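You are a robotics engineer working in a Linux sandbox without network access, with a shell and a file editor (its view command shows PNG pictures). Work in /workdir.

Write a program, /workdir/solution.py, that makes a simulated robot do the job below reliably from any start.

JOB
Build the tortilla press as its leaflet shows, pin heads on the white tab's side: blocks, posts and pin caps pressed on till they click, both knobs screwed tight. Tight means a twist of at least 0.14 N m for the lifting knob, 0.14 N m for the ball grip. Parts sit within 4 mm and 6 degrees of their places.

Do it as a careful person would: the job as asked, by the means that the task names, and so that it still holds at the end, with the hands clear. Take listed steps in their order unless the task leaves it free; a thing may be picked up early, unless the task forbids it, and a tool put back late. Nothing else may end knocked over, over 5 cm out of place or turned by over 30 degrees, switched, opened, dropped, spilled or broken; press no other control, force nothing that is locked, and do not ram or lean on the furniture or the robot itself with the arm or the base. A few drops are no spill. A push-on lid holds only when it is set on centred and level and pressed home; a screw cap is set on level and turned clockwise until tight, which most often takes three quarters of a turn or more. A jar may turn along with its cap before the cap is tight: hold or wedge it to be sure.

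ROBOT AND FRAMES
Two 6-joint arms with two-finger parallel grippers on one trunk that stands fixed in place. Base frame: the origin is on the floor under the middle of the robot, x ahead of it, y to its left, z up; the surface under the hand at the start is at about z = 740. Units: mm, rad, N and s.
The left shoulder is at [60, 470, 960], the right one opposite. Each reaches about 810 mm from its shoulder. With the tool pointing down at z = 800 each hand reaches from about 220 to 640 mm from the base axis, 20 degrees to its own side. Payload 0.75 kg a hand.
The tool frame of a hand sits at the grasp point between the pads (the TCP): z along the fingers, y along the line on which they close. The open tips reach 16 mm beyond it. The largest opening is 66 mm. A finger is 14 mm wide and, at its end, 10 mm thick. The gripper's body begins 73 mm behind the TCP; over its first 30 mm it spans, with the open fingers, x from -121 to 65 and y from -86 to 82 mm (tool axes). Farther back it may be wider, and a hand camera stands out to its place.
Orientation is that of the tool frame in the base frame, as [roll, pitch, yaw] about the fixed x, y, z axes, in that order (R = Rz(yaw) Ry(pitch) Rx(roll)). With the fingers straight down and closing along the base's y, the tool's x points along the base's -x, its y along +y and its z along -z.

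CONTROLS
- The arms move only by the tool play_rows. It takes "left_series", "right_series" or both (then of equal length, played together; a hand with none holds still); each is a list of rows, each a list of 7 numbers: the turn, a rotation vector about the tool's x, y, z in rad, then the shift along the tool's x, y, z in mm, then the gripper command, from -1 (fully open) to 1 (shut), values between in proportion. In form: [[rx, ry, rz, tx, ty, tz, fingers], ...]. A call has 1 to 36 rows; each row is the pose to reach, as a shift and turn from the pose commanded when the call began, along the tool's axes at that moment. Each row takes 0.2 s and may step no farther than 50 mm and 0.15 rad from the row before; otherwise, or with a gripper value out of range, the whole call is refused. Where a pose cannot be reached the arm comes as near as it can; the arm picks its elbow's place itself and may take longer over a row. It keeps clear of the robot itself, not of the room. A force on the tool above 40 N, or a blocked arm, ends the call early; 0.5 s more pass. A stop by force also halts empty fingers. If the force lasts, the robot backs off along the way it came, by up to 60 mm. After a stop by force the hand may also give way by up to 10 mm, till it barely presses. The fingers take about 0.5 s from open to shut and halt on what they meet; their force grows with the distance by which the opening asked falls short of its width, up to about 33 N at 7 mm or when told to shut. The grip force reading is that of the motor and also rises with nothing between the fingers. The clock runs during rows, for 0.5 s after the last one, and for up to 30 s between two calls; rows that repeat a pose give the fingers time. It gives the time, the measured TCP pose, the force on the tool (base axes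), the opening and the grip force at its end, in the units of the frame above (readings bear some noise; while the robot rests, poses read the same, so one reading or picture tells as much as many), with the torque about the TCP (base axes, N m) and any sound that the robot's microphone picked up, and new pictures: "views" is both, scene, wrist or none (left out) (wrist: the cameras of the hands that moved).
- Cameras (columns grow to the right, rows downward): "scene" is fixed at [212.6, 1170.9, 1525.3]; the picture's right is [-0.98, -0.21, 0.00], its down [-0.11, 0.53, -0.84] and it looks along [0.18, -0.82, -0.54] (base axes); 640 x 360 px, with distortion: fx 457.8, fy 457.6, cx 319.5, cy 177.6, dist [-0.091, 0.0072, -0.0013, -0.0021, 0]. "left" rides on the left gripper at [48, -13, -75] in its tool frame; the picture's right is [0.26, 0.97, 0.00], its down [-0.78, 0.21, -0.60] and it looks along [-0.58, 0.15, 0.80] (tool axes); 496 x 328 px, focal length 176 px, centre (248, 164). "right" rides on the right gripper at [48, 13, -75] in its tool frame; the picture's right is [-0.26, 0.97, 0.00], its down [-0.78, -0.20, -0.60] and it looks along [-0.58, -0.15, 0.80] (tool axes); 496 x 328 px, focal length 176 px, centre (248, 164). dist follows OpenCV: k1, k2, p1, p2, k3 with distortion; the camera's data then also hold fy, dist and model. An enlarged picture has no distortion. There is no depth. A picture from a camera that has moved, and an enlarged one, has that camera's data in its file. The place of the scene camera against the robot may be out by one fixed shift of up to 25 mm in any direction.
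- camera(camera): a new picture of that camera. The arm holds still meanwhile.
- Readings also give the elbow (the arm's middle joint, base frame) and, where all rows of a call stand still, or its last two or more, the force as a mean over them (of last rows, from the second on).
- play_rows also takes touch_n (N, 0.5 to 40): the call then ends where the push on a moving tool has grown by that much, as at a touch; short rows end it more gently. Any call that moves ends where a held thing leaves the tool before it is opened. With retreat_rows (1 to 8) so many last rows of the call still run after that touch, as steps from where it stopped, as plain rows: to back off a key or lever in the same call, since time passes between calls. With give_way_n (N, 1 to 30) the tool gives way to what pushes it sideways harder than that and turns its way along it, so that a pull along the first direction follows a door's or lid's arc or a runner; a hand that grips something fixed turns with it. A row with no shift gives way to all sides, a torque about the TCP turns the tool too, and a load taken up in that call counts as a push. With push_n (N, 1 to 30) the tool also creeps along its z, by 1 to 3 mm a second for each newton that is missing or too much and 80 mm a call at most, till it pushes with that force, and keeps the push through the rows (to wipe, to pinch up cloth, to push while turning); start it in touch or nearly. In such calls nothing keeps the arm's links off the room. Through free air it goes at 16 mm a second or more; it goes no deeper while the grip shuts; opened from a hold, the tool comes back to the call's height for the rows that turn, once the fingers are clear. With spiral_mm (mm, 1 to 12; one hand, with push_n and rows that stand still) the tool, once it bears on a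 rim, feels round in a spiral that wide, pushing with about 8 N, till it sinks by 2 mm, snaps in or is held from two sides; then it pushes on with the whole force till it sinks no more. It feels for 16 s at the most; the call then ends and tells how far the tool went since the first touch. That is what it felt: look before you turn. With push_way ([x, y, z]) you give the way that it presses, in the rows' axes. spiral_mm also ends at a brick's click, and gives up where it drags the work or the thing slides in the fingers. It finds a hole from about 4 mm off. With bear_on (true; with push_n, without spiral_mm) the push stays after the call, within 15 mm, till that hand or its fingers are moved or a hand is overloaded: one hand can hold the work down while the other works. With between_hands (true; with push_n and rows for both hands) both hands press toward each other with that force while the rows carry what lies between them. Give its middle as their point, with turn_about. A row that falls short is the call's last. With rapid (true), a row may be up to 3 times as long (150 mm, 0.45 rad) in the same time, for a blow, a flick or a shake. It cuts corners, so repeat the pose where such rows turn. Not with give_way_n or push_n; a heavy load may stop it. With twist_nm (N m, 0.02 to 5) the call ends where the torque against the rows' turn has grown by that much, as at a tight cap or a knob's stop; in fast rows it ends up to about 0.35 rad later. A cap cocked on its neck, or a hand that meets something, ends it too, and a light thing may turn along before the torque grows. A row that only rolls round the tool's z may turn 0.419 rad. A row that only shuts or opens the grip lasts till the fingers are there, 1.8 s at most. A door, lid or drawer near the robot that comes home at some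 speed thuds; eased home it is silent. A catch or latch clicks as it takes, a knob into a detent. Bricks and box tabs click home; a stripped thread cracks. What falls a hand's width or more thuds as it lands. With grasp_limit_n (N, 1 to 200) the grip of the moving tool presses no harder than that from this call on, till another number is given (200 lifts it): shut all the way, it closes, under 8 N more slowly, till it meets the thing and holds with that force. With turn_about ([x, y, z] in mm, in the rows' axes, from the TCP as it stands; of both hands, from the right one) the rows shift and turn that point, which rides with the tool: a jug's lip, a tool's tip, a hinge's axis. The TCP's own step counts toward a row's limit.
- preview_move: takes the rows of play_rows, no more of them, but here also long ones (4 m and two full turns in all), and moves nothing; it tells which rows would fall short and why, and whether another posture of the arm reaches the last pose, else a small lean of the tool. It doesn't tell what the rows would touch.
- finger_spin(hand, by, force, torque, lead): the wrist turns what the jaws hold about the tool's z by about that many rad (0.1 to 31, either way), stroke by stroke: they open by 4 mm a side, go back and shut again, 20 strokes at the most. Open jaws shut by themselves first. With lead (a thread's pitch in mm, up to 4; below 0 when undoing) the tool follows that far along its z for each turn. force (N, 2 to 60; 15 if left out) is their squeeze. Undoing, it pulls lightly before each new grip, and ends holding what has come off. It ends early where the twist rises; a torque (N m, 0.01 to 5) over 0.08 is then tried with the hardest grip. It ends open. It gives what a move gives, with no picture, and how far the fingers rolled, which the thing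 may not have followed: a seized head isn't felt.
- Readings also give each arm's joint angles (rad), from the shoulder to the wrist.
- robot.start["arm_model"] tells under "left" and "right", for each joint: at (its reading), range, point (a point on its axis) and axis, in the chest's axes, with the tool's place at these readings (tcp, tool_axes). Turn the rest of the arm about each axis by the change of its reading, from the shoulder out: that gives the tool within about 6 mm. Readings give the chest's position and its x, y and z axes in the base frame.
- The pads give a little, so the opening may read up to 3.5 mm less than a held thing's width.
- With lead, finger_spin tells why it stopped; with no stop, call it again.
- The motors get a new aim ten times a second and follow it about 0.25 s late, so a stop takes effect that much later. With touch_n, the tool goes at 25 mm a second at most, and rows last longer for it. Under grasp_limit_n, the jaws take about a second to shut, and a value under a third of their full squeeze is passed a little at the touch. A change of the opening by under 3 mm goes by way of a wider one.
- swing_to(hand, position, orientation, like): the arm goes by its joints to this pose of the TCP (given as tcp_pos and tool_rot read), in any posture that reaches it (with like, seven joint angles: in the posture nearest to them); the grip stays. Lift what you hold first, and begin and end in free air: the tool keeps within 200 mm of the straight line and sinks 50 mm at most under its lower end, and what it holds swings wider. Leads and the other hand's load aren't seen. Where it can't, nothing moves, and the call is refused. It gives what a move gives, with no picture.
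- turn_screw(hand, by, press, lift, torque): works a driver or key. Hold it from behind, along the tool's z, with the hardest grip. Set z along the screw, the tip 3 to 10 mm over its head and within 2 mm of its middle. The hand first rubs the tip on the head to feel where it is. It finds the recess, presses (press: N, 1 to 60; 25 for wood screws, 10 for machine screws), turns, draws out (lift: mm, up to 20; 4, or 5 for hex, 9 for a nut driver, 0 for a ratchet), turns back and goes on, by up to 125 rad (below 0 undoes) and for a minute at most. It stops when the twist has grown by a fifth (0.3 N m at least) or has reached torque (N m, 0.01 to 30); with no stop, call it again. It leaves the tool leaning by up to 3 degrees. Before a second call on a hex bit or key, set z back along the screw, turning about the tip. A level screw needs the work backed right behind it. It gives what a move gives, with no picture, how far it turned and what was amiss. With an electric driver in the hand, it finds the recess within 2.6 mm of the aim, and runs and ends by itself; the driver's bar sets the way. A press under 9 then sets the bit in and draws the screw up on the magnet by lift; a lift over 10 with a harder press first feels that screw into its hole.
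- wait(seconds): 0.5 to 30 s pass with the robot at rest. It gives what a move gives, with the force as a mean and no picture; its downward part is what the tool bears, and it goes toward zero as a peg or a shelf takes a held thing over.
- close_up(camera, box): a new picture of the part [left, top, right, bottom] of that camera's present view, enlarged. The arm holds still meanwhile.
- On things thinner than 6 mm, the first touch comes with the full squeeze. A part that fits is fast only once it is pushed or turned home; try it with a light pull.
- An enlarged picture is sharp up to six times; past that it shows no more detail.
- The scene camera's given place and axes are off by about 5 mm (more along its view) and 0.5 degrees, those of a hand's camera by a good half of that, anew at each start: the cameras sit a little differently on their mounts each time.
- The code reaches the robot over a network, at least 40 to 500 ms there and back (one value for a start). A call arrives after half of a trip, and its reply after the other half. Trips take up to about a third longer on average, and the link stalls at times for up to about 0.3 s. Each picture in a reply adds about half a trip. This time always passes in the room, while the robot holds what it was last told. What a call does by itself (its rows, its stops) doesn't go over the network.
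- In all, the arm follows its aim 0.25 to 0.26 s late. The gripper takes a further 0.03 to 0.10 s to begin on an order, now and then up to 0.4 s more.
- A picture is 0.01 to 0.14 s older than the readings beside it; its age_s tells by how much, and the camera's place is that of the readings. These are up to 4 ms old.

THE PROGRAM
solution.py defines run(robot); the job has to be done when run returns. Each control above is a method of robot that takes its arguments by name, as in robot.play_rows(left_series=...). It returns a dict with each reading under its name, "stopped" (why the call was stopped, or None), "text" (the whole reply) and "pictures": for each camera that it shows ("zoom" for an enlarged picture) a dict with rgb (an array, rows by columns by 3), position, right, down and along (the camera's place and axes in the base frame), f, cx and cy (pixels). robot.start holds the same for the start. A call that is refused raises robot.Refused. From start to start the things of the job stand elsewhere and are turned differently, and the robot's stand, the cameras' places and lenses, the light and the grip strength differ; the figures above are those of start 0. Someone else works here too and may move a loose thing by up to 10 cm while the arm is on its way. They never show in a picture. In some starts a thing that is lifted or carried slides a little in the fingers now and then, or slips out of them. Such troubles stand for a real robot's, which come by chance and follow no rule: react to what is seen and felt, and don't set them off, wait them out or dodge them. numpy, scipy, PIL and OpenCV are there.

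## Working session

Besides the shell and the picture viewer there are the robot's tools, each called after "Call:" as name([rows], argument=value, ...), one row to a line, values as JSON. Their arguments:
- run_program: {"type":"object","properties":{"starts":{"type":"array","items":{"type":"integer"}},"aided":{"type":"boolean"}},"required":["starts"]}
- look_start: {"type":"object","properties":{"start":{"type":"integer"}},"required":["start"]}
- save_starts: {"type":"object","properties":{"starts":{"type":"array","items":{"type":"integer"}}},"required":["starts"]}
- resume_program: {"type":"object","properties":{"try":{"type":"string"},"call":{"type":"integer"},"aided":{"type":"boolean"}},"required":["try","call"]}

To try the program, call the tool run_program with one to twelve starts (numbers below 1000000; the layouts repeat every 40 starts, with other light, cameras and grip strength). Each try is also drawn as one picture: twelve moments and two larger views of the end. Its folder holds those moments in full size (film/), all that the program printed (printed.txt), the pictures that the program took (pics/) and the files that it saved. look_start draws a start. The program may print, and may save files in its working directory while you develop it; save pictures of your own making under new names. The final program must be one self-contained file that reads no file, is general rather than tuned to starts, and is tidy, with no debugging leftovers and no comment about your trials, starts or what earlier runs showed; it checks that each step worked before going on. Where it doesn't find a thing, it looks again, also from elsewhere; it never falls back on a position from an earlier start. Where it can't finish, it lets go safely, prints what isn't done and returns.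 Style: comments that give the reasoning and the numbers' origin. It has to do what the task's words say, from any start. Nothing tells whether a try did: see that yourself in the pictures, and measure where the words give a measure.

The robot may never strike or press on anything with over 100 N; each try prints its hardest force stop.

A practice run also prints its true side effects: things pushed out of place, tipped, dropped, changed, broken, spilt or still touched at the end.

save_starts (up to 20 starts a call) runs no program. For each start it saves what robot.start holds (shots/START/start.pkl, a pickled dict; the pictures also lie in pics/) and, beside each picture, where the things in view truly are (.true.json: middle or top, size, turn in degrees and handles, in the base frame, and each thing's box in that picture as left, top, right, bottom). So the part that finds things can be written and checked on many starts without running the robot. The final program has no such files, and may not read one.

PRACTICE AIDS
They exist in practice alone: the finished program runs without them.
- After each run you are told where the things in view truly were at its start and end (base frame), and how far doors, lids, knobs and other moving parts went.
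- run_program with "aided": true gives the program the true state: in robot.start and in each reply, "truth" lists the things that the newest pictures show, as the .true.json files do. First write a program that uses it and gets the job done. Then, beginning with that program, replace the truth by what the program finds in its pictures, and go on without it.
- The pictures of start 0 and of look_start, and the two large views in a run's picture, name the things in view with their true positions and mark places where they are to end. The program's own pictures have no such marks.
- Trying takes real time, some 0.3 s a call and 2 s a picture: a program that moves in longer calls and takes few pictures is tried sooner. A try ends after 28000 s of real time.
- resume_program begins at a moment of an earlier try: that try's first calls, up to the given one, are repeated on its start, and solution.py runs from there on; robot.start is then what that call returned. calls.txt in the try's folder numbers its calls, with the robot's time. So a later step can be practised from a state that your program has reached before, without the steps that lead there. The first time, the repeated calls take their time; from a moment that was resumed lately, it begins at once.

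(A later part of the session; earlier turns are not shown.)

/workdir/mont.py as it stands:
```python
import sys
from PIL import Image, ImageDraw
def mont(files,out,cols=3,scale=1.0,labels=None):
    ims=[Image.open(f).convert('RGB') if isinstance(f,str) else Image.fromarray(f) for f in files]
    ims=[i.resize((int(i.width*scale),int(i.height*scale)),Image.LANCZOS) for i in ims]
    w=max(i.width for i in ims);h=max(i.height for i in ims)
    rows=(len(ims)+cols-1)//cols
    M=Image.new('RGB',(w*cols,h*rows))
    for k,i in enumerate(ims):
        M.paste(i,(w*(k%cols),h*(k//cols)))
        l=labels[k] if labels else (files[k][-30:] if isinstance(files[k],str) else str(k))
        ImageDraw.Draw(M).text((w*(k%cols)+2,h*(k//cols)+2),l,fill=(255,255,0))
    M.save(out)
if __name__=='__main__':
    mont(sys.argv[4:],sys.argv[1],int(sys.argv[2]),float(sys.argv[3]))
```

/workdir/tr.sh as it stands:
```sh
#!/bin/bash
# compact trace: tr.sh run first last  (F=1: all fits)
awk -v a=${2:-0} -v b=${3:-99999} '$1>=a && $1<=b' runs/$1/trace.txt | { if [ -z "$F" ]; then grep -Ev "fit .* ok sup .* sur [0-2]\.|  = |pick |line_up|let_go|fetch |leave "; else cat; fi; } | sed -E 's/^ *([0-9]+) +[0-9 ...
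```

Call:
run_program(starts=[1,2,3,4,5,7,9,10], aided=true)

```text
start 1: the program ran to its end; ended at 157 s after 147 calls; force stops 1, the hardest at 40 N; side effects: none; picture: runs/029_start1/film.png
truly, at the start (base frame, mm): press base middle [401.0, 105.0, 756.0], turned -91.0 degrees; pressing disc middle [520.0, 375.0, 751.0], turned -91.0 degrees; top plate middle [347.0, 388.0, 759.0], turned -86.0 degrees; press lever middle [541.0, 111.0, 756.0], turned -104.0 degrees; long pin middle [529.0, -60.0, 758.0], turned 90.0 degrees; short pin middle [518.0, -94.0, 758.0], turned 90.0 degrees; hinge block middle [669.0, -144.0, 753.0], turned -136.0 degrees; hinge block middle [383.0, -176.0, 753.0], turned -19.0 degrees; lever post middle [411.0, -67.0, 773.0], turned 36.0 degrees; lever post middle [320.0, -92.0, 773.0], turned 16.0 degrees; pin cap middle [525.0, -127.0, 757.0], turned 90.0 degrees; pin cap middle [525.0, -161.0, 757.0], turned 90.0 degrees; lifting knob middle [387.0, -126.0, 750.0], turned 28.0 degrees; ball grip middle [532.0, -211.0, 759.0], turned -7.0 degrees; pin rest middle [525.0, -110.0, 748.0], turned -90.0 degrees; tortilla press leaflet middle [776.0, 173.0, 873.0], turned -87.0 degrees
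truly, at the end (base frame, mm): press base middle [401.0, 105.0, 756.0], turned -91.0 degrees; pressing disc middle [520.0, 375.0, 751.0], turned -91.0 degrees; top plate middle [347.0, 388.0, 759.0], turned -86.0 degrees; press lever middle [541.0, 111.0, 756.0], turned -104.0 degrees; long pin middle [529.0, -60.0, 758.0], turned 90.0 degrees; short pin middle [518.0, -94.0, 758.0], turned 90.0 degrees; hinge block middle [295.0, -22.0, 753.0], turned -64.0 degrees; hinge block middle [433.0, 197.0, 775.0], turned -91.0 degrees; lever post middle [411.0, -67.0, 773.0], turned 36.0 degrees; lever post middle [334.0, -161.0, 748.0], turned 7.0 degrees; pin cap middle [525.0, -127.0, 757.0], turned 90.0 degrees; pin cap middle [525.0, -161.0, 757.0], turned 90.0 degrees; lifting knob middle [387.0, -126.0, 750.0], turned 28.0 degrees; ball grip middle [532.0, -211.0, 759.0], turned -7.0 degrees; pin rest middle [525.0, -110.0, 748.0], turned -90.0 degrees
press a block on Trouble('the block is not where it was')
calls 147 clock 156.0 real 286 cpu 18

start 2: the program ran to its end; ended at 584 s after 328 calls; force stops 0; side effects: p long is still touched; picture: runs/029_start2/film.png
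truly, at the start (base frame, mm): press base middle [405.0, 98.0, 756.0], turned -91.0 degrees; pressing disc middle [548.0, 320.0, 751.0], turned 11.0 degrees; top plate middle [356.0, 393.0, 759.0], turned -83.0 degrees; press lever middle [636.0, -66.0, 756.0], turned 90.0 degrees; long pin middle [529.0, -60.0, 758.0], turned 90.0 degrees; short pin middle [518.0, -94.0, 758.0], turned 90.0 degrees; hinge block middle [283.0, 18.0, 753.0], turned 103.0 degrees; hinge block middle [404.0, -83.0, 753.0], turned 118.0 degrees; lever post middle [371.0, -185.0, 773.0], turned -57.0 degrees; lever post middle [523.0, 32.0, 773.0], turned -58.0 degrees; pin cap middle [525.0, -127.0, 757.0], turned 90.0 degrees; pin cap middle [525.0, -161.0, 757.0], turned 90.0 degrees; lifting knob middle [343.0, -65.0, 750.0], turned 166.0 degrees; ball grip middle [436.0, -188.0, 759.0], turned -103.0 degrees; pin rest middle [525.0, -110.0, 748.0], turned -90.0 degrees
truly, at the end (base frame, mm): press base middle [426.0, 94.0, 756.0], turned -101.0 degrees; pressing disc middle [410.0, 97.0, 770.0], turned -101.0 degrees; top plate middle [429.0, 107.0, 783.0], turned -102.0 degrees; press lever middle [636.0, -66.0, 756.0], turned 90.0 degrees; long pin middle [351.0, 204.0, 776.0], turned 80.0 degrees; short pin middle [518.0, -94.0, 758.0], turned 90.0 degrees; hinge block middle [474.0, 179.0, 775.0], turned 78.0 degrees; hinge block middle [415.0, 190.0, 775.0], turned 78.0 degrees; lever post middle [390.0, 8.0, 795.0], turned 79.0 degrees; lever post middle [427.0, 0.0, 795.0], turned -101.0 degrees; pin cap middle [525.0, -127.0, 757.0], turned 90.0 degrees; pin cap middle [525.0, -161.0, 757.0], turned 90.0 degrees; lifting knob middle [343.0, -65.0, 750.0], turned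 166.0 degrees; ball grip middle [436.0, -188.0, 759.0], turned -103.0 degrees; sieve disc middle [350.0, 585.0, 751.0], turned 90.0 degrees; pin rest middle [525.0, -110.0, 748.0], turned -90.0 degrees
push the long pin in Trouble('the long pin sticks')
calls 328 clock 582.3 real 971 cpu 46

start 3: the program ran to its end; ended at 804 s after 499 calls; force stops 1, the hardest at 52 N; side effects: none; picture: runs/029_start3/film.png
truly, at the start (base frame, mm): press base middle [406.0, 100.0, 756.0], turned -91.0 degrees; pressing disc middle [599.0, 410.0, 751.0], turned -109.0 degrees; top plate middle [360.0, 367.0, 759.0], turned -80.0 degrees; press lever middle [547.0, 164.0, 756.0], turned -87.0 degrees; long pin middle [534.0, -61.0, 758.0], turned 98.0 degrees; short pin middle [528.0, -97.0, 758.0], turned 98.0 degrees; hinge block middle [363.0, -193.0, 753.0], turned 71.0 degrees; hinge block middle [419.0, -209.0, 753.0], turned -41.0 degrees; lever post middle [642.0, -175.0, 773.0], turned 6.0 degrees; lever post middle [295.0, -44.0, 773.0], turned 59.0 degrees; pin cap middle [539.0, -129.0, 757.0], turned 98.0 degrees; pin cap middle [544.0, -162.0, 757.0], turned 98.0 degrees; lifting knob middle [300.0, -112.0, 750.0], turned -52.0 degrees; ball grip middle [380.0, -95.0, 759.0], turned 43.0 degrees; pin rest middle [537.0, -112.0, 748.0], turned -82.0 degrees
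truly, at the end (base frame, mm): press base middle [409.0, 101.0, 756.0], turned -93.0 degrees; pressing disc middle [394.0, 101.0, 770.0], turned -93.0 degrees; top plate middle [412.0, 115.0, 783.0], turned -92.0 degrees; press lever middle [547.0, 164.0, 756.0], turned -87.0 degrees; long pin middle [412.0, 192.0, 772.0], turned 87.0 degrees; short pin middle [528.0, -97.0, 758.0], turned 98.0 degrees; hinge block middle [444.0, 191.0, 775.0], turned 87.0 degrees; hinge block middle [384.0, 194.0, 775.0], turned -93.0 degrees; lever post middle [386.0, 10.0, 795.0], turned 87.0 degrees; lever post middle [424.0, 8.0, 795.0], turned 87.0 degrees; pin cap middle [540.0, -129.0, 757.0], turned 98.0 degrees; pin cap middle [545.0, -163.0, 757.0], turned 98.0 degrees; lifting knob middle [358.0, 61.0, 792.0], turned 37.0 degrees; ball grip middle [380.0, -95.0, 759.0], turned 43.0 degrees; pin rest middle [537.0, -112.0, 748.0], turned -82.0 degrees; tortilla press leaflet middle [758.0, 87.0, 873.0], turned -96.0 degrees
screw the lifting knob on Trouble('the plate is not where it was')
calls 499 clock 801.7 real 1350 cpu 65

start 4: the program ran to its end; ended at 71 s after 86 calls; force stops 0; side effects: none; picture: runs/029_start4/film.png
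truly, at the start (base frame, mm): press base middle [428.0, 129.0, 756.0], turned 93.0 degrees; pressing disc middle [561.0, 402.0, 751.0], turned 178.0 degrees; top plate middle [363.0, 374.0, 759.0], turned -80.0 degrees; press lever middle [573.0, 167.0, 756.0], turned -89.0 degrees; long pin middle [501.0, -53.0, 758.0], turned 84.0 degrees; short pin middle [487.0, -85.0, 758.0], turned 84.0 degrees; hinge block middle [371.0, -109.0, 753.0], turned -17.0 degrees; hinge block middle [300.0, -56.0, 753.0], turned -57.0 degrees; lever post middle [619.0, -29.0, 773.0], turned -113.0 degrees; lever post middle [601.0, -198.0, 773.0], turned 90.0 degrees; pin cap middle [490.0, -119.0, 757.0], turned 84.0 degrees; pin cap middle [486.0, -153.0, 757.0], turned 84.0 degrees; lifting knob middle [292.0, 2.0, 750.0], turned 50.0 degrees; ball grip middle [361.0, -193.0, 759.0], turned 118.0 degrees; pin rest middle [492.0, -102.0, 748.0], turned -96.0 degrees
truly, at the end (base frame, mm): press base middle [428.0, 129.0, 756.0], turned 93.0 degrees; pressing disc middle [561.0, 402.0, 751.0], turned 178.0 degrees; top plate middle [363.0, 374.0, 759.0], turned -80.0 degrees; press lever middle [573.0, 167.0, 756.0], turned -89.0 degrees; long pin middle [501.0, -53.0, 758.0], turned 84.0 degrees; short pin middle [487.0, -85.0, 758.0], turned 84.0 degrees; hinge block middle [371.0, -109.0, 753.0], turned -17.0 degrees; hinge block middle [300.0, -56.0, 753.0], turned -57.0 degrees; lever post middle [619.0, -29.0, 773.0], turned -113.0 degrees; pin cap middle [490.0, -119.0, 757.0], turned 84.0 degrees; pin cap middle [486.0, -153.0, 757.0], turned 84.0 degrees; lifting knob middle [292.0, 2.0, 750.0], turned 50.0 degrees; ball grip middle [361.0, -193.0, 759.0],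 turned 118.0 degrees; pin rest middle [492.0, -102.0, 748.0], turned -96.0 degrees
press a block on Trouble('the block is not where it was')
calls 86 clock 69.7 real 142 cpu 6

start 5: the program ran to its end; ended at 676 s after 448 calls; force stops 0; side effects: none; picture: runs/029_start5/film.png
truly, at the start (base frame, mm): press base middle [395.0, 115.0, 756.0], turned -90.0 degrees; pressing disc middle [547.0, 371.0, 751.0], turned -89.0 degrees; top plate middle [366.0, 378.0, 759.0], turned -82.0 degrees; press lever middle [570.0, 146.0, 756.0], turned 63.0 degrees; long pin middle [553.0, -79.0, 758.0], turned 103.0 degrees; short pin middle [551.0, -115.0, 758.0], turned 103.0 degrees; hinge block middle [295.0, -54.0, 753.0], turned -64.0 degrees; hinge block middle [307.0, -125.0, 753.0], turned -58.0 degrees; lever post middle [608.0, 9.0, 773.0], turned 29.0 degrees; lever post middle [283.0, 46.0, 773.0], turned -73.0 degrees; pin cap middle [565.0, -146.0, 757.0], turned 103.0 degrees; pin cap middle [573.0, -179.0, 757.0], turned 103.0 degrees; lifting knob middle [356.0, -51.0, 750.0], turned 37.0 degrees; ball grip middle [372.0, -186.0, 759.0], turned 115.0 degrees; pin rest middle [561.0, -129.0, 748.0], turned -77.0 degrees
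truly, at the end (base frame, mm): press base middle [398.0, 114.0, 756.0], turned -91.0 degrees; pressing disc middle [383.0, 114.0, 770.0], turned -91.0 degrees; top plate middle [399.0, 129.0, 783.0], turned -91.0 degrees; press lever middle [570.0, 146.0, 756.0], turned 63.0 degrees; long pin middle [398.0, 206.0, 772.0], turned 89.0 degrees; short pin middle [550.0, -115.0, 758.0], turned 103.0 degrees; lever post middle [378.0, 23.0, 796.0], turned 87.0 degrees; lever post middle [416.0, 22.0, 795.0], turned -91.0 degrees; pin cap middle [565.0, -146.0, 757.0], turned 103.0 degrees; pin cap middle [573.0, -179.0, 757.0], turned 103.0 degrees; lifting knob middle [347.0, 73.0, 792.0], turned -39.0 degrees; ball grip middle [372.0, -186.0, 759.0], turned 115.0 degrees; pin rest middle [561.0, -129.0, 748.0], turned -77.0 degrees; tortilla press leaflet middle [766.0, 116.0, 873.0], turned -86.0 degrees
screw the lifting knob on Trouble('the plate is not where it was')
calls 448 clock 673.2 real 1236 cpu 57

start 7: the program ran to its end; ended at 693 s after 483 calls; force stops 0; side effects: p knob is still touched; picture: runs/029_start7/film.png
truly, at the start (base frame, mm): press base middle [418.0, 113.0, 756.0], turned -92.0 degrees; pressing disc middle [673.0, 372.0, 751.0], turned 87.0 degrees; top plate middle [410.0, 391.0, 759.0], turned -89.0 degrees; press lever middle [556.0, 181.0, 756.0], turned -90.0 degrees; long pin middle [529.0, -60.0, 758.0], turned 90.0 degrees; short pin middle [518.0, -94.0, 758.0], turned 90.0 degrees; hinge block middle [348.0, -51.0, 753.0], turned -12.0 degrees; hinge block middle [289.0, -20.0, 753.0], turned -88.0 degrees; lever post middle [616.0, -126.0, 773.0], turned 54.0 degrees; lever post middle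 [396.0, -166.0, 773.0], turned 73.0 degrees; pin cap middle [525.0, -127.0, 757.0], turned 90.0 degrees; pin cap middle [525.0, -161.0, 757.0], turned 90.0 degrees; lifting knob middle [361.0, -113.0, 750.0], turned 84.0 degrees; ball grip middle [492.0, -212.0, 759.0], turned 75.0 degrees; pin rest middle [525.0, -110.0, 748.0], turned -90.0 degrees
truly, at the end (base frame, mm): press base middle [419.0, 110.0, 756.0], turned -91.0 degrees; pressing disc middle [404.0, 110.0, 770.0], turned -90.0 degrees; top plate middle [426.0, 126.0, 783.0], turned -86.0 degrees; press lever middle [556.0, 181.0, 756.0], turned -90.0 degrees; long pin middle [418.0, 202.0, 772.0], turned 92.0 degrees; short pin middle [518.0, -94.0, 758.0], turned 90.0 degrees; hinge block middle [451.0, 202.0, 775.0], turned 91.0 degrees; lever post middle [436.0, 18.0, 795.0], turned -91.0 degrees; pin cap middle [525.0, -127.0, 757.0], turned 90.0 degrees; pin cap middle [525.0, -161.0, 757.0], turned 90.0 degrees; lifting knob middle [383.0, 65.0, 803.0], turned 172.0 degrees; ball grip middle [492.0, -212.0, 759.0], turned 75.0 degrees; pin rest middle [525.0, -110.0, 748.0], turned -90.0 degrees; tortilla press leaflet middle [763.0, 43.0, 873.0], turned -95.0 degrees
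screw the lifting knob on Trouble('the plate is not where it was')
calls 483 clock 689.6 real 1307 cpu 78

start 9: the program ran to its end; ended at 428 s after 310 calls; force stops 0; side effects: p long is still touched; picture: runs/029_start9/film.png
truly, at the start (base frame, mm): press base middle [427.0, 119.0, 756.0], turned -89.0 degrees; pressing disc middle [551.0, 355.0, 751.0], turned -105.0 degrees; top plate middle [344.0, 384.0, 759.0], turned -95.0 degrees; press lever middle [596.0, 101.0, 756.0], turned -114.0 degrees; long pin middle [514.0, -51.0, 758.0], turned 81.0 degrees; short pin middle [498.0, -83.0, 758.0], turned 81.0 degrees; hinge block middle [317.0, 56.0, 753.0], turned -76.0 degrees; hinge block middle [326.0, -92.0, 753.0], turned 54.0 degrees; lever post middle [605.0, -45.0, 773.0], turned -131.0 degrees; lever post middle [483.0, -215.0, 773.0], turned -62.0 degrees; pin cap middle [499.0, -117.0, 757.0], turned 81.0 degrees; pin cap middle [494.0, -150.0, 757.0], turned 81.0 degrees; lifting knob middle [391.0, -121.0, 750.0], turned 177.0 degrees; ball grip middle [393.0, -217.0, 759.0], turned 128.0 degrees; pin rest middle [502.0, -100.0, 748.0], turned -99.0 degrees
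truly, at the end (base frame, mm): press base middle [436.0, 119.0, 756.0], turned -94.0 degrees; pressing disc middle [418.0, 120.0, 770.0], turned -94.0 degrees; top plate middle [438.0, 132.0, 783.0], turned -94.0 degrees; press lever middle [596.0, 101.0, 756.0], turned -114.0 degrees; long pin middle [347.0, 218.0, 775.0], turned 88.0 degrees; short pin middle [498.0, -84.0, 758.0], turned 82.0 degrees; hinge block middle [472.0, 209.0, 775.0], turned -94.0 degrees; hinge block middle [412.0, 213.0, 775.0], turned -93.0 degrees; lever post middle [449.0, 26.0, 795.0], turned -94.0 degrees; pin cap middle [500.0, -118.0, 757.0], turned 81.0 degrees; pin cap middle [495.0, -152.0, 757.0], turned 81.0 degrees; lifting knob middle [391.0, -121.0, 750.0], turned 177.0 degrees; ball grip middle [393.0, -217.0, 759.0], turned 128.0 degrees; sieve disc middle [350.0, 585.0, 751.0], turned 90.0 degrees; pin rest middle [503.0, -101.0, 748.0], turned -98.0 degrees; mill paddle middle [485.0, 580.0, 786.0], turned 120.0 degrees
push the long pin in Trouble('the long pin sticks')
calls 310 clock 427.2 real 758 cpu 45

start 10: the program ran to its end; ended at 225 s after 183 calls; force stops 0; side effects: p post b is still touched; picture: runs/029_start10/film.png
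truly, at the start (base frame, mm): press base middle [451.0, 108.0, 756.0], turned -92.0 degrees; pressing disc middle [594.0, 344.0, 751.0], turned 154.0 degrees; top plate middle [405.0, 352.0, 759.0], turned -98.0 degrees; press lever middle [606.0, 109.0, 756.0], turned -105.0 degrees; long pin middle [584.0, -80.0, 758.0], turned 95.0 degrees; short pin middle [576.0, -115.0, 758.0], turned 95.0 degrees; hinge block middle [464.0, -66.0, 753.0], turned -106.0 degrees; hinge block middle [370.0, -164.0, 753.0], turned 57.0 degrees; lever post middle [456.0, -186.0, 773.0], turned 150.0 degrees; lever post middle [446.0, -138.0, 773.0], turned 160.0 degrees; pin cap middle [586.0, -148.0, 757.0], turned 95.0 degrees; pin cap middle [589.0, -182.0, 757.0], turned 95.0 degrees; lifting knob middle [336.0, -226.0, 750.0], turned -90.0 degrees; ball grip middle [370.0, -89.0, 759.0], turned -63.0 degrees; pin rest middle [584.0, -131.0, 748.0], turned -85.0 degrees
truly, at the end (base frame, mm): press base middle [451.0, 108.0, 756.0], turned -92.0 degrees; pressing disc middle [594.0, 344.0, 751.0], turned 154.0 degrees; top plate middle [405.0, 352.0, 759.0], turned -98.0 degrees; press lever middle [606.0, 109.0, 756.0], turned -105.0 degrees; long pin middle [584.0, -80.0, 758.0], turned 95.0 degrees; short pin middle [576.0, -115.0, 758.0], turned 95.0 degrees; hinge block middle [484.0, 199.0, 775.0], turned -92.0 degrees; hinge block middle [424.0, 201.0, 775.0], turned -92.0 degrees; lever post middle [456.0, -186.0, 773.0], turned 150.0 degrees; lever post middle [445.0, -136.0, 782.0], turned 160.0 degrees; pin cap middle [586.0, -148.0, 757.0], turned 95.0 degrees; pin cap middle [589.0, -182.0, 757.0], turned 95.0 degrees; lifting knob middle [336.0, -226.0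, 750.0], turned -90.0 degrees; ball grip middle [370.0, -89.0, 759.0], turned -63.0 degrees; pin rest middle [584.0, -131.0, 748.0], turned -85.0 degrees; sieve disc middle [400.0, 585.0, 751.0], turned 90.0 degrees
press a post on Trouble("the post can't be seen in the fingers")
calls 183 clock 223.7 real 382 cpu 25
```

```bash
cd /workdir; echo ---1; ./tr.sh 029_start1 112 200 | grep -v -E "^[0-9]* *(File|Trace|raise|self|~|\^)" | head -50; echo ---4;  F=1 ./tr.sh 029_start4 72 90 | head -20; echo ---10; F=1 ./tr.sh 029_start10 168 190 | head -20
```

```text
---1
113 enter Fitting 6
114 close_in left [434.7 196.7 798.8] 0.7/0.0/0.2 [-0.3 0.6 -0] F [2.3 -1.3 2.8]
115 glide left [434.7 196.7 789.8] left [0.3 -0.4 0.3] F [-0.7 -1.2 3.2] miss [-0.5 -0.3 4.2] turn [0 0.1 -0]
118 > play_rows {} heard: snap
118 glide left [435 196.9 785.4] left [1.1 0.3 -0.7] F [-5.4 2.2 4.7] miss [0 -1.1 0.7] turn [0.2 0.2 0]
119 truth block [433,196,775] -91.0 0 [762,788]
119 fingers left 47.6 gap 47.4
120 truth block [433,197,775] -91.0 0 [762,788]
120 glide left [431.8 198.4 832.4] left [-0.8 -1.6 1.1] F [1.9 -0.9 -5.3] 
120 clicked 1
121 #### step press a block on
121 plan block14 right width 16 0.6/34 > 0.5/34 [295 -40 740] False cpu 0.6
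121 grasp block14 Hold
121 travel left [330 440 1010]
122 travel right [665 -147.9 820.2]
125 close_in right [663.8 -148.7 792.1] 1.0/1.3/0.2 [-0.6 0.8 -1.3] F [-11.6 -6.1 2.7]
127 close_in right [663.3 -149.2 792.1] 1.0/1.4/0.1 [-0.9 0.4 -1.4] F [-9.7 -5.1 3.3]
128 glide right [663.3 -149.2 765.1] left [0.5 -0 0.8] F [-13.7 -6.3 3.1] 
129 truth block [669,-143,753] -136.0 0 [740,767]
129 fingers right 0 gap 15.4
130 glide right [663.2 -148.9 794.4] left [0.8 0.7 1.1] F [13.4 6.5 -6.3] 
131 set_down right [295 -40 740]
131 travel right [296 -44.7 788.9]
134 truth post [319,-86,774] 17.0 11 [740,808]
135 truth post [320,-87,774] 16.0 9 [740,807]
136 truth post [320,-88,773] 16.0 7 [740,807]
138 truth post [321,-89,773] 16.0 5 [740,806]
138 > play_rows {} stops so far: 1,the hardest at 40 N | stopped in row 7 (right hand): the force on the tool passed its limit at 40 N (the readings are from after the stop); the commanded pose is now
138 close_in right [295.9 -44.6 772] False 12.9/11.8/2.0 10.5/11.6/1.7 8.8/11.6/1.6 8.5/11.5/1.6 [2.9 -8 -11.5] F [0.1 2.7 0.5]
139 truth post [319,-83,774] 18.0 16 [740,807]
139 > play_rows {} stops so far: 1,the hardest at 40 N
139 glide right [295.9 -44.6 763] left [6.7 -16.3 -19.3] F [-12.6 -2.4 32.7] 
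140 truth block [294,-22,753] -69.0 0 [740,766]
140 truth post [334,-161,748] 7.0 90 [740,756]
140 > play_rows {} stops so far: 1,the hardest at 40 N
140 fingers right 27.3 gap 27.2
141 truth block [295,-22,753] -64.0 0 [740,766]
141 > play_rows {} stops so far: 1,the hardest at 40 N
141 glide right [299.5 -45.7 813.4] left [-13.2 9.8 5.3] F [1.9 3.6 -5.6] 
142 fit block FAIL sup 0.15 sur 2.1 n 75 d [0.4 2.8 -1] [-0.1 0.3 3.4]
142 plan block14 left width 16 0.0/3 > 0.0/0 [372.7 198.1 761.9] cpu 1.0
142 grasp block14 Hold
142 travel right [330 -440 1010]
143 > play_rows {} stops so far: 1,the hardest at 40 N
143 travel left [288.2 -23.8 837.4]
144 > play_rows {} stops so far: 1,the hardest at 40 N
145 fit block FAIL sup 0.32 sur 4.8 n 144 d [-2.6 3.2 -3.1] [-0.2 0.6 12.4]
145 !! Trouble('the block is not where it was')
---4
72 travel right [412 -86.4 931.8]
74 fit fingers FAIL sup 0.32 sur 1.6 n 239 d [-0.5 -3 -0.1] [-0.1 -0 0.3]
75 fit base ok sup 0.89 sur 2.2 n 194 d [-1.9 10.4 -1.3] [3 -1.5 0.3]
75 travel right [330 -440 1010]
76 travel left [412.4 86.4 931.4]
78 fit fingers FAIL sup 0.56 sur 1.0 n 249 d [1.2 -0.1 -0.3] [-0.1 0.2 0.2]
79 fit base ok sup 0.87 sur 2.4 n 239 d [15.5 -4.1 -0.9] [0.5 -3.3 -3.9]
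79 #### step press a block on
79 plan block15 left width 16 0.0/12 > 0.0/12 [404.6 33.5 761.8] cpu 0.5
79 grasp block15 Hold
79 travel left [298.9 -54.3 820.1]
81 fit block ok sup 0.55 sur 0.9 n 135 d [1.1 -1.5 0.9] [-0.2 -0.1 -0.6]
83 close_in left [298.7 -54.7 792.2] 3.9/-7.4/0.7 0.7/-0.2/0.3 [0.5 0.5 0.2] F [0.8 -0.7 2.9]
84 fit block FAIL sup 0.46 sur 1.7 n 164 d [0.1 -0.6 -0] [0.5 -0 0.1]
84 !! Trouble('the block is not where it was')
84 Traceback (most recent call last):
---10
168 truth block [424,201,775] -92.0 0 [762,788]
168 fingers left 47.3 gap 47.3
169 glide left [421.6 204.3 827.8] left [-0.5 -0.2 0.2] F [1.6 -1.1 -4.5] 
169 clicked 2
170 #### step press a post on
170 plan post17 right width 16 0.2/24 > 0.3/24 [465.7 17.3 762] cpu 0.5
170 grasp post17 Hold
170 travel left [330 440 1010]
171 travel right [442.2 -136.6 844.5]
173 fit post ok sup 0.76 sur 1.4 n 156 d [0.3 -1.5 0.5] [0.3 0.3 0.7]
174 close_in right [442 -135.2 828.5] 1.1/1.4/0.4 [-1.1 -0 -1.4] F [0.8 1.3 4.1]
175 fit post ok sup 0.71 sur 0.4 n 175 d [-0.1 -0 0.1] [-0 0 0]
176 close_in right [442 -135.2 828.5] 0.0/0.9/0.2 [-0 0 -0.9] F [0.6 0.6 3.1]
177 glide right [442 -135.2 789.5] left [1.6 0.9 3.2] F [-4.2 -5.2 1.8] 
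178 fingers right 0 gap 15.6
179 glide right [440.7 -135.3 816.3] left [-1 -1 0.4] F [2.6 1.2 -4.7] 
180 fit post FAIL sup 0.39 sur 2.9 n 140 d [3.9 -0.5 -1.1] [0 -3.6 -1]
181 fit post FAIL sup 0.45 sur 1.8 n 106 d [5.1 -0.5 -2.9] [-0.1 -6.3 -0.9]
181 Traceback (most recent call last):
```

```bash
cd /workdir; python3 mont.py /tmp/m.jpg 3 1 runs/029_start1/ov/013[23]_block.jpg runs/029_start1/ov/0142_block.jpg runs/029_start4/ov/00{74_fingers,78_fingers,84_block}.jpg runs/029_start10/ov/01{75,80,81}_post.jpg; ls runs/029_start1/film
```

```text
00_0s.png
01_12s.png
02_23s.png
03_37s.png
04_49s.png
05_62s.png
06_84s.png
07_95s.png
08_112s.png
09_125s.png
10_141s.png
11_157s.png
```

View /tmp/m.jpg

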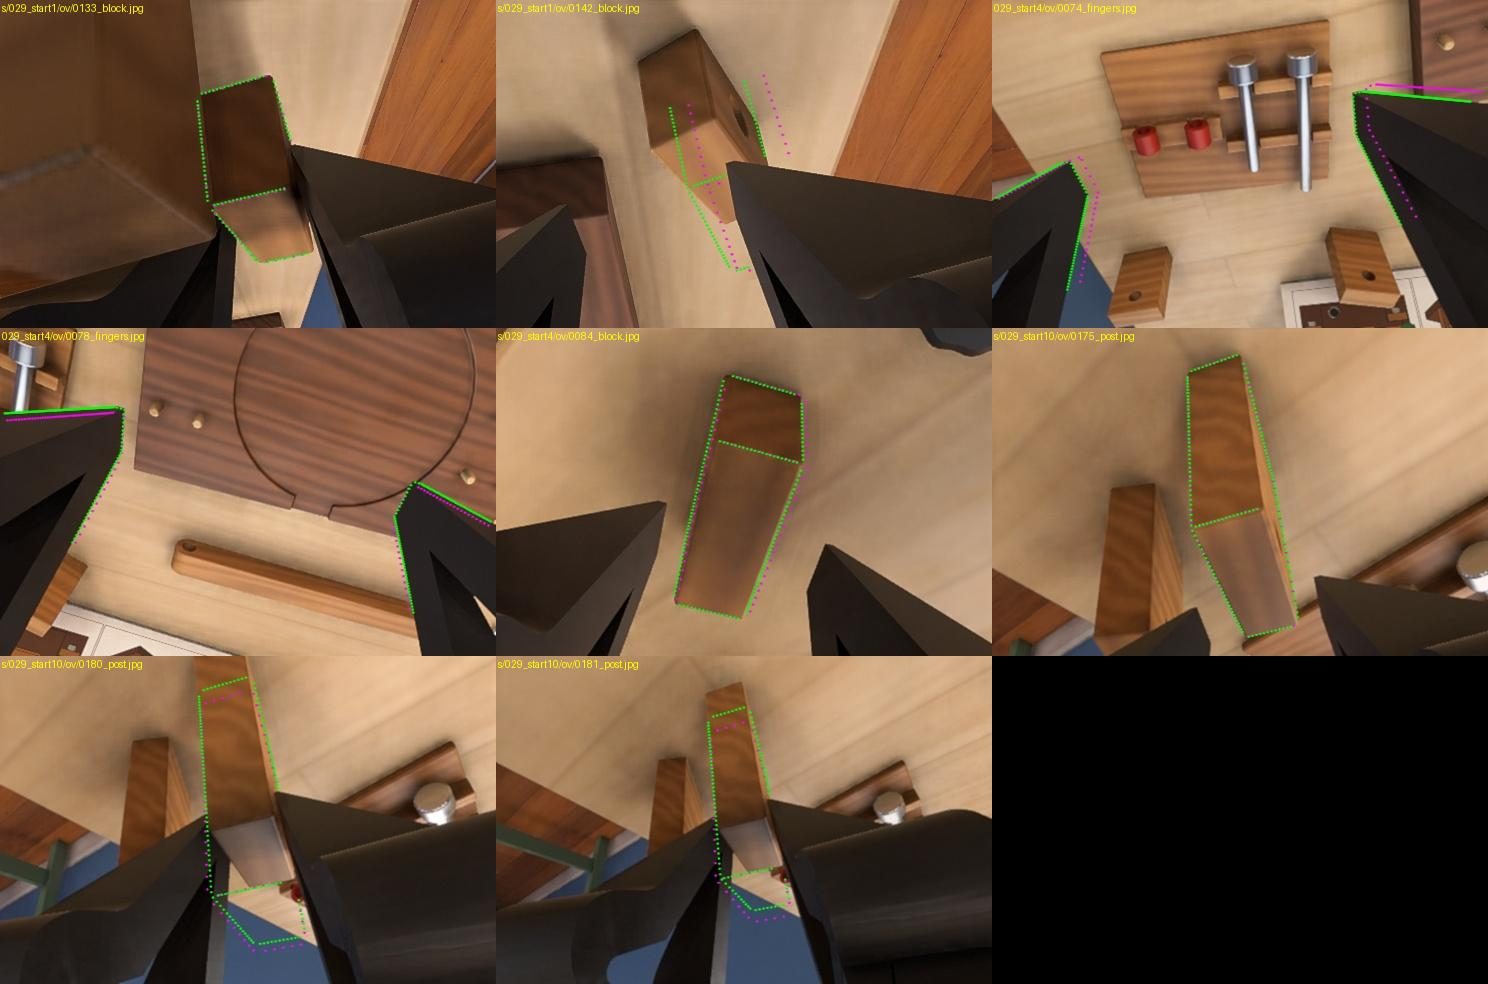

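```bash
cd /workdir; n=$(grep -n "step push the long" runs/029_start9/trace.txt | head -1 | awk '{print $2}'); echo $n; grep -A200 "step lay the plate" runs/029_start9/trace.txt | grep -E "left plate" | cut -c1-260; ./tr.sh 029_start9 262 310 | grep -v -E "truth (base|disc|block|post)" | head -70
```

```text
239
 238  315.4 left plate miss [ 0.6 -0.6 -2.3] turn [0.1 0.6 0.4] [('base', [427.0, 119.0, 756.0], -89.0, 0, [740.0, 772.0], {}), ('plate', [427.0, 132.0, 783.0], -88.0, 0, [764.0, 802.0], {})]
266 close_in left [300.9 -34.1 781.8] 1.5/-2.2/0.2 1.4/-0.9/0.5 3.1/-3.3/0.8 0.3/0.2/0.4 [-0.1 0.2 -0.2] F [1.9 -3.8 2.1]
267 glide left [300.9 -34.1 758.8] left [1 -2.2 2] F [-6.9 13.9 4.1] 
268 truth long pin [345,-41,746] 80.0 93 [734,759]
268 fingers left 0 gap 15.7
269 glide left [299.5 -32.2 786.5] left [1.6 0.2 0.6] F [5 -9.9 -5.5] 
270 travel left [283.1 207.5 808.1]
274 close_in left [283 207.2 783.2] 0.7/-2.0/0.4 [-2 0.2 0.7] F [-4.8 6 1]
276 enter Fitting 8 (2 2)
277 close_in left [288.3 207.3 783.2] 0.2/-0.3/0.2 [-0.3 -0.1 -0.1] F [-4.3 4.5 1.9]
278 glide left [299.3 207.5 783.2] left [0.5 -0.4 0.6] F [-5.6 5.3 2] miss [-0.7 0.2 -78.5] turn [0.2 -0 -0.1]
280 glide left [309.6 207.8 783] left [0.1 -0.4 -0] F [-5.7 5.5 1] miss [-0.7 -0.2 -67.6] turn [0.1 0 0]
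282 truth plate [429,132,783] -90.0 0 [764,802]
282 glide left [319.9 208.3 783] left [7.2 1.9 1.5] F [-10.2 5.6 2.8] miss [0.9 2.7 -64.4] turn [-0.4 -0.1 0.2]
284 glide left [308.1 209.8 781.3] left [-2.6 1.6 -0] F [7.1 -7.5 -5.3] miss [0.3 2 -68.5] turn [0 -0.1 -0.3]
285 truth plate [430,132,783] -90.0 0 [764,802]
285 glide left [321.7 209.9 781.3] left [7.1 2.7 0.9] F [-9.5 5.2 2.3] miss [0.9 4.5 -64.8] turn [-0.8 -0.2 0.1]
287 glide left [310.1 208.8 783.5] left [-2.6 -0.5 -1.1] F [6.8 -5.6 -6.2] miss [0.9 -0.7 -68.5] turn [-0.2 -0.3 -0.2]
288 truth plate [431,132,783] -91.0 0 [764,802]
288 glide left [323.6 208.7 783.5] left [6.7 1.8 0.8] F [-10.7 6.9 2.5] miss [1.8 2.6 -64.3] turn [-0.8 -0.7 0.1]
290 truth plate [432,132,783] -91.0 0 [764,802]
290 glide left [312.6 213.2 784.3] left [-2 1.8 -1.4] F [6.9 -7.1 -5.9] miss [0.9 -2.2 -68.9] turn [-0.1 -0 -0.1]
291 truth plate [433,132,783] -91.0 0 [764,802]
291 glide left [325.5 213.1 784.3] left [6.5 3.2 0.9] F [-10.9 5.5 1.7] miss [1.2 1.5 -64.4] turn [-0.7 -0.4 0.1]
293 glide left [314.6 213.8 781.3] left [-1.9 1.2 -2] F [7.6 -6.4 -5.8] miss [0.8 0.3 -68.9] turn [-0.2 0.1 -0.4]
294 truth plate [434,132,783] -92.0 0 [764,802]
294 glide left [327.5 213.5 781.3] left [6.5 2.5 1.2] F [-10.3 6.3 2.5] miss [0.4 4.6 -64.5] turn [-0.7 -0.4 0]
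296 glide left [316.5 212.8 783.5] left [-2 -0.5 -0.1] F [7.2 -6 -7.1] miss [1 0.2 -68.9] turn [-0.2 -0.1 0]
297 truth plate [435,132,783] -93.0 0 [764,802]
297 glide left [329.4 212.4 783.5] left [6.2 1.4 1.5] F [-10.9 6 1.7] miss [2 3.6 -64.2] turn [-1 -0.4 0.3]
299 glide left [319 216.9 784.3] left [-1.6 1.4 -1.2] F [5.6 -6.8 -5.4] miss [0.7 -2.1 -69.1] turn [-0.1 0.1 -0.3]
300 truth plate [436,132,783] -93.0 0 [764,802]
300 glide left [331.6 216.4 784.3] left [6.8 2.1 0.3] F [-10.8 6 2.1] miss [0.6 1 -64.9] turn [-1 -0.3 0.2]
302 glide left [320.5 217.4 781.3] left [-0.4 0.1 3.6] F [6.1 -5.4 -1.5] miss [-2 5.7 -70.4] turn [-0.3 -0 0]
303 truth plate [437,132,783] -93.0 0 [764,802]
303 glide left [331.9 216.8 781.3] left [6 1.1 1] F [-9.1 4.8 1.9] miss [-0.6 4.3 -65.4] turn [-0.8 -0.3 0.4]
305 glide left [321.5 215.5 783.5] left [-1.8 -0.9 -1.4] F [6.5 -5.8 -6.2] miss [0.4 -1.1 -68.9] turn [-0.3 -0.3 -0]
306 truth plate [438,132,783] -94.0 0 [764,802]
306 glide left [334.2 214.8 783.5] left [6.4 1.1 0.8] F [-10.3 7 2.6] miss [2 2.7 -64.4] turn [-0.9 -0.4 0.1]
308 glide left [300.4 219.9 783.1] left [-1.5 0.8 -1] F [6.7 -5.4 -4.9] miss [-0 -0.6 -92.5] turn [-0.1 -0.5 -0.3]
308 !! Trouble('the long pin sticks')
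308 Traceback (most recent call last):
```

```bash
cd /workdir; F=1 ./tr.sh 029_start9 218 238 | cut -c1-170; ls runs/029_start9/ov | awk -F_ '$1>=220 && $1<=240' | tr '\n' ' '; python3 mont.py /tmp/m.jpg 3 1 $(ls runs/029_start9/ov/* | awk -F'[/_]' '$5>=228 && $5<=239' | tail -6)
```

```text
218 glide left [342 373.1 807.7] left [-2.5 0.5 -1.7] F [0.6 -0.5 -10] 
219 fit plate ok sup 0.74 sur 0.4 n 310 d [-0.2 0.2 -0.1] [0.3 0.2 -0]
219 line_up Fitting 45
219 travel left [426 137.2 879.6]
221 fit base FAIL sup 0.00 sur 0.0 n 0 d [0 0 0] [0 0 0]
222 fit plate ok sup 0.69 sur 0.6 n 307 d [-0.1 0 -0] [-0.1 -0 0]
223 close_in left [426 137.1 834.6] 2.2/5.7/0.9 [-2.1 0.8 -5.7] F [0.4 -1.3 0.2]
224 fit base FAIL sup 0.00 sur 0.0 n 0 d [0 0 0] [0 0 0]
225 fit plate ok sup 0.71 sur 0.5 n 316 d [-0 -0 -0] [-0.1 0 0]
225 enter Fitting 10 (3 1)
228 close_in left [426.2 124.6 829.6] 1.5/1.2/0.2 1.9/0.1/0.3 0.6/-1.1/0.2 [-0.5 -0.4 1.1] F [2.4 -2 -1]
229 glide left [426.2 124.6 816.6] left [0.6 -0.3 -0.9] F [-0.3 1 0.7] miss [-1.9 -0.4 15.2] turn [-0 0.2 -0.2]
230 fit base ok sup 0.85 sur 0.9 n 24 d [-0 1.6 0.5] [0.1 0.1 0.1]
231 fit plate ok sup 0.65 sur 1.6 n 318 d [-0.8 0 -0.2] [-0 -0 -0]
231 true_up Fitting
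232 glide left [427.2 122.5 802.3] left [0 -0.3 -1.6] F [-8.1 7.5 -1] miss [-0.3 0.2 1.1] turn [-0.1 -0 -0.2]
233 fit base ok sup 0.84 sur 0.3 n 47 d [-0 0.1 0.1] [-0 -0 0.2]
234 fit plate ok sup 0.65 sur 1.5 n 320 d [0.3 0 -0] [0.1 0.1 -0.3]
234 let_go left base8 8
235 truth plate [427,132,783] -88.0 0 [764,802]
235 fingers left 37.6 gap 37.7
236 glide left [429.5 120.3 857.3] left [2.4 -1.5 3.3] F [0.8 -0.4 -5] 
237 fit base ok sup 0.77 sur 1.2 n 75 d [0.6 0.4 0.9] [-0 -0 -0.1]
238 fit plate ok sup 0.62 sur 3.7 n 327 d [0.9 0.1 -4] [-0.2 0.5 0.9]
238 left plate miss [0.6 -0.6 -2.3] turn [0.1 0.6 0.4] [('base',[427,119,756],-89,0,[740,772]),('plate',[427,132,783],-88,0,[764,802])]
238 clicked 4
0221_base.jpg 0222_plate.jpg 0224_base.jpg 0225_plate.jpg 0230_base.jpg 0231_plate.jpg 0233_base.jpg 0234_plate.jpg 0237_base.jpg 0238_plate.jpg 0239_end.jpg 
```

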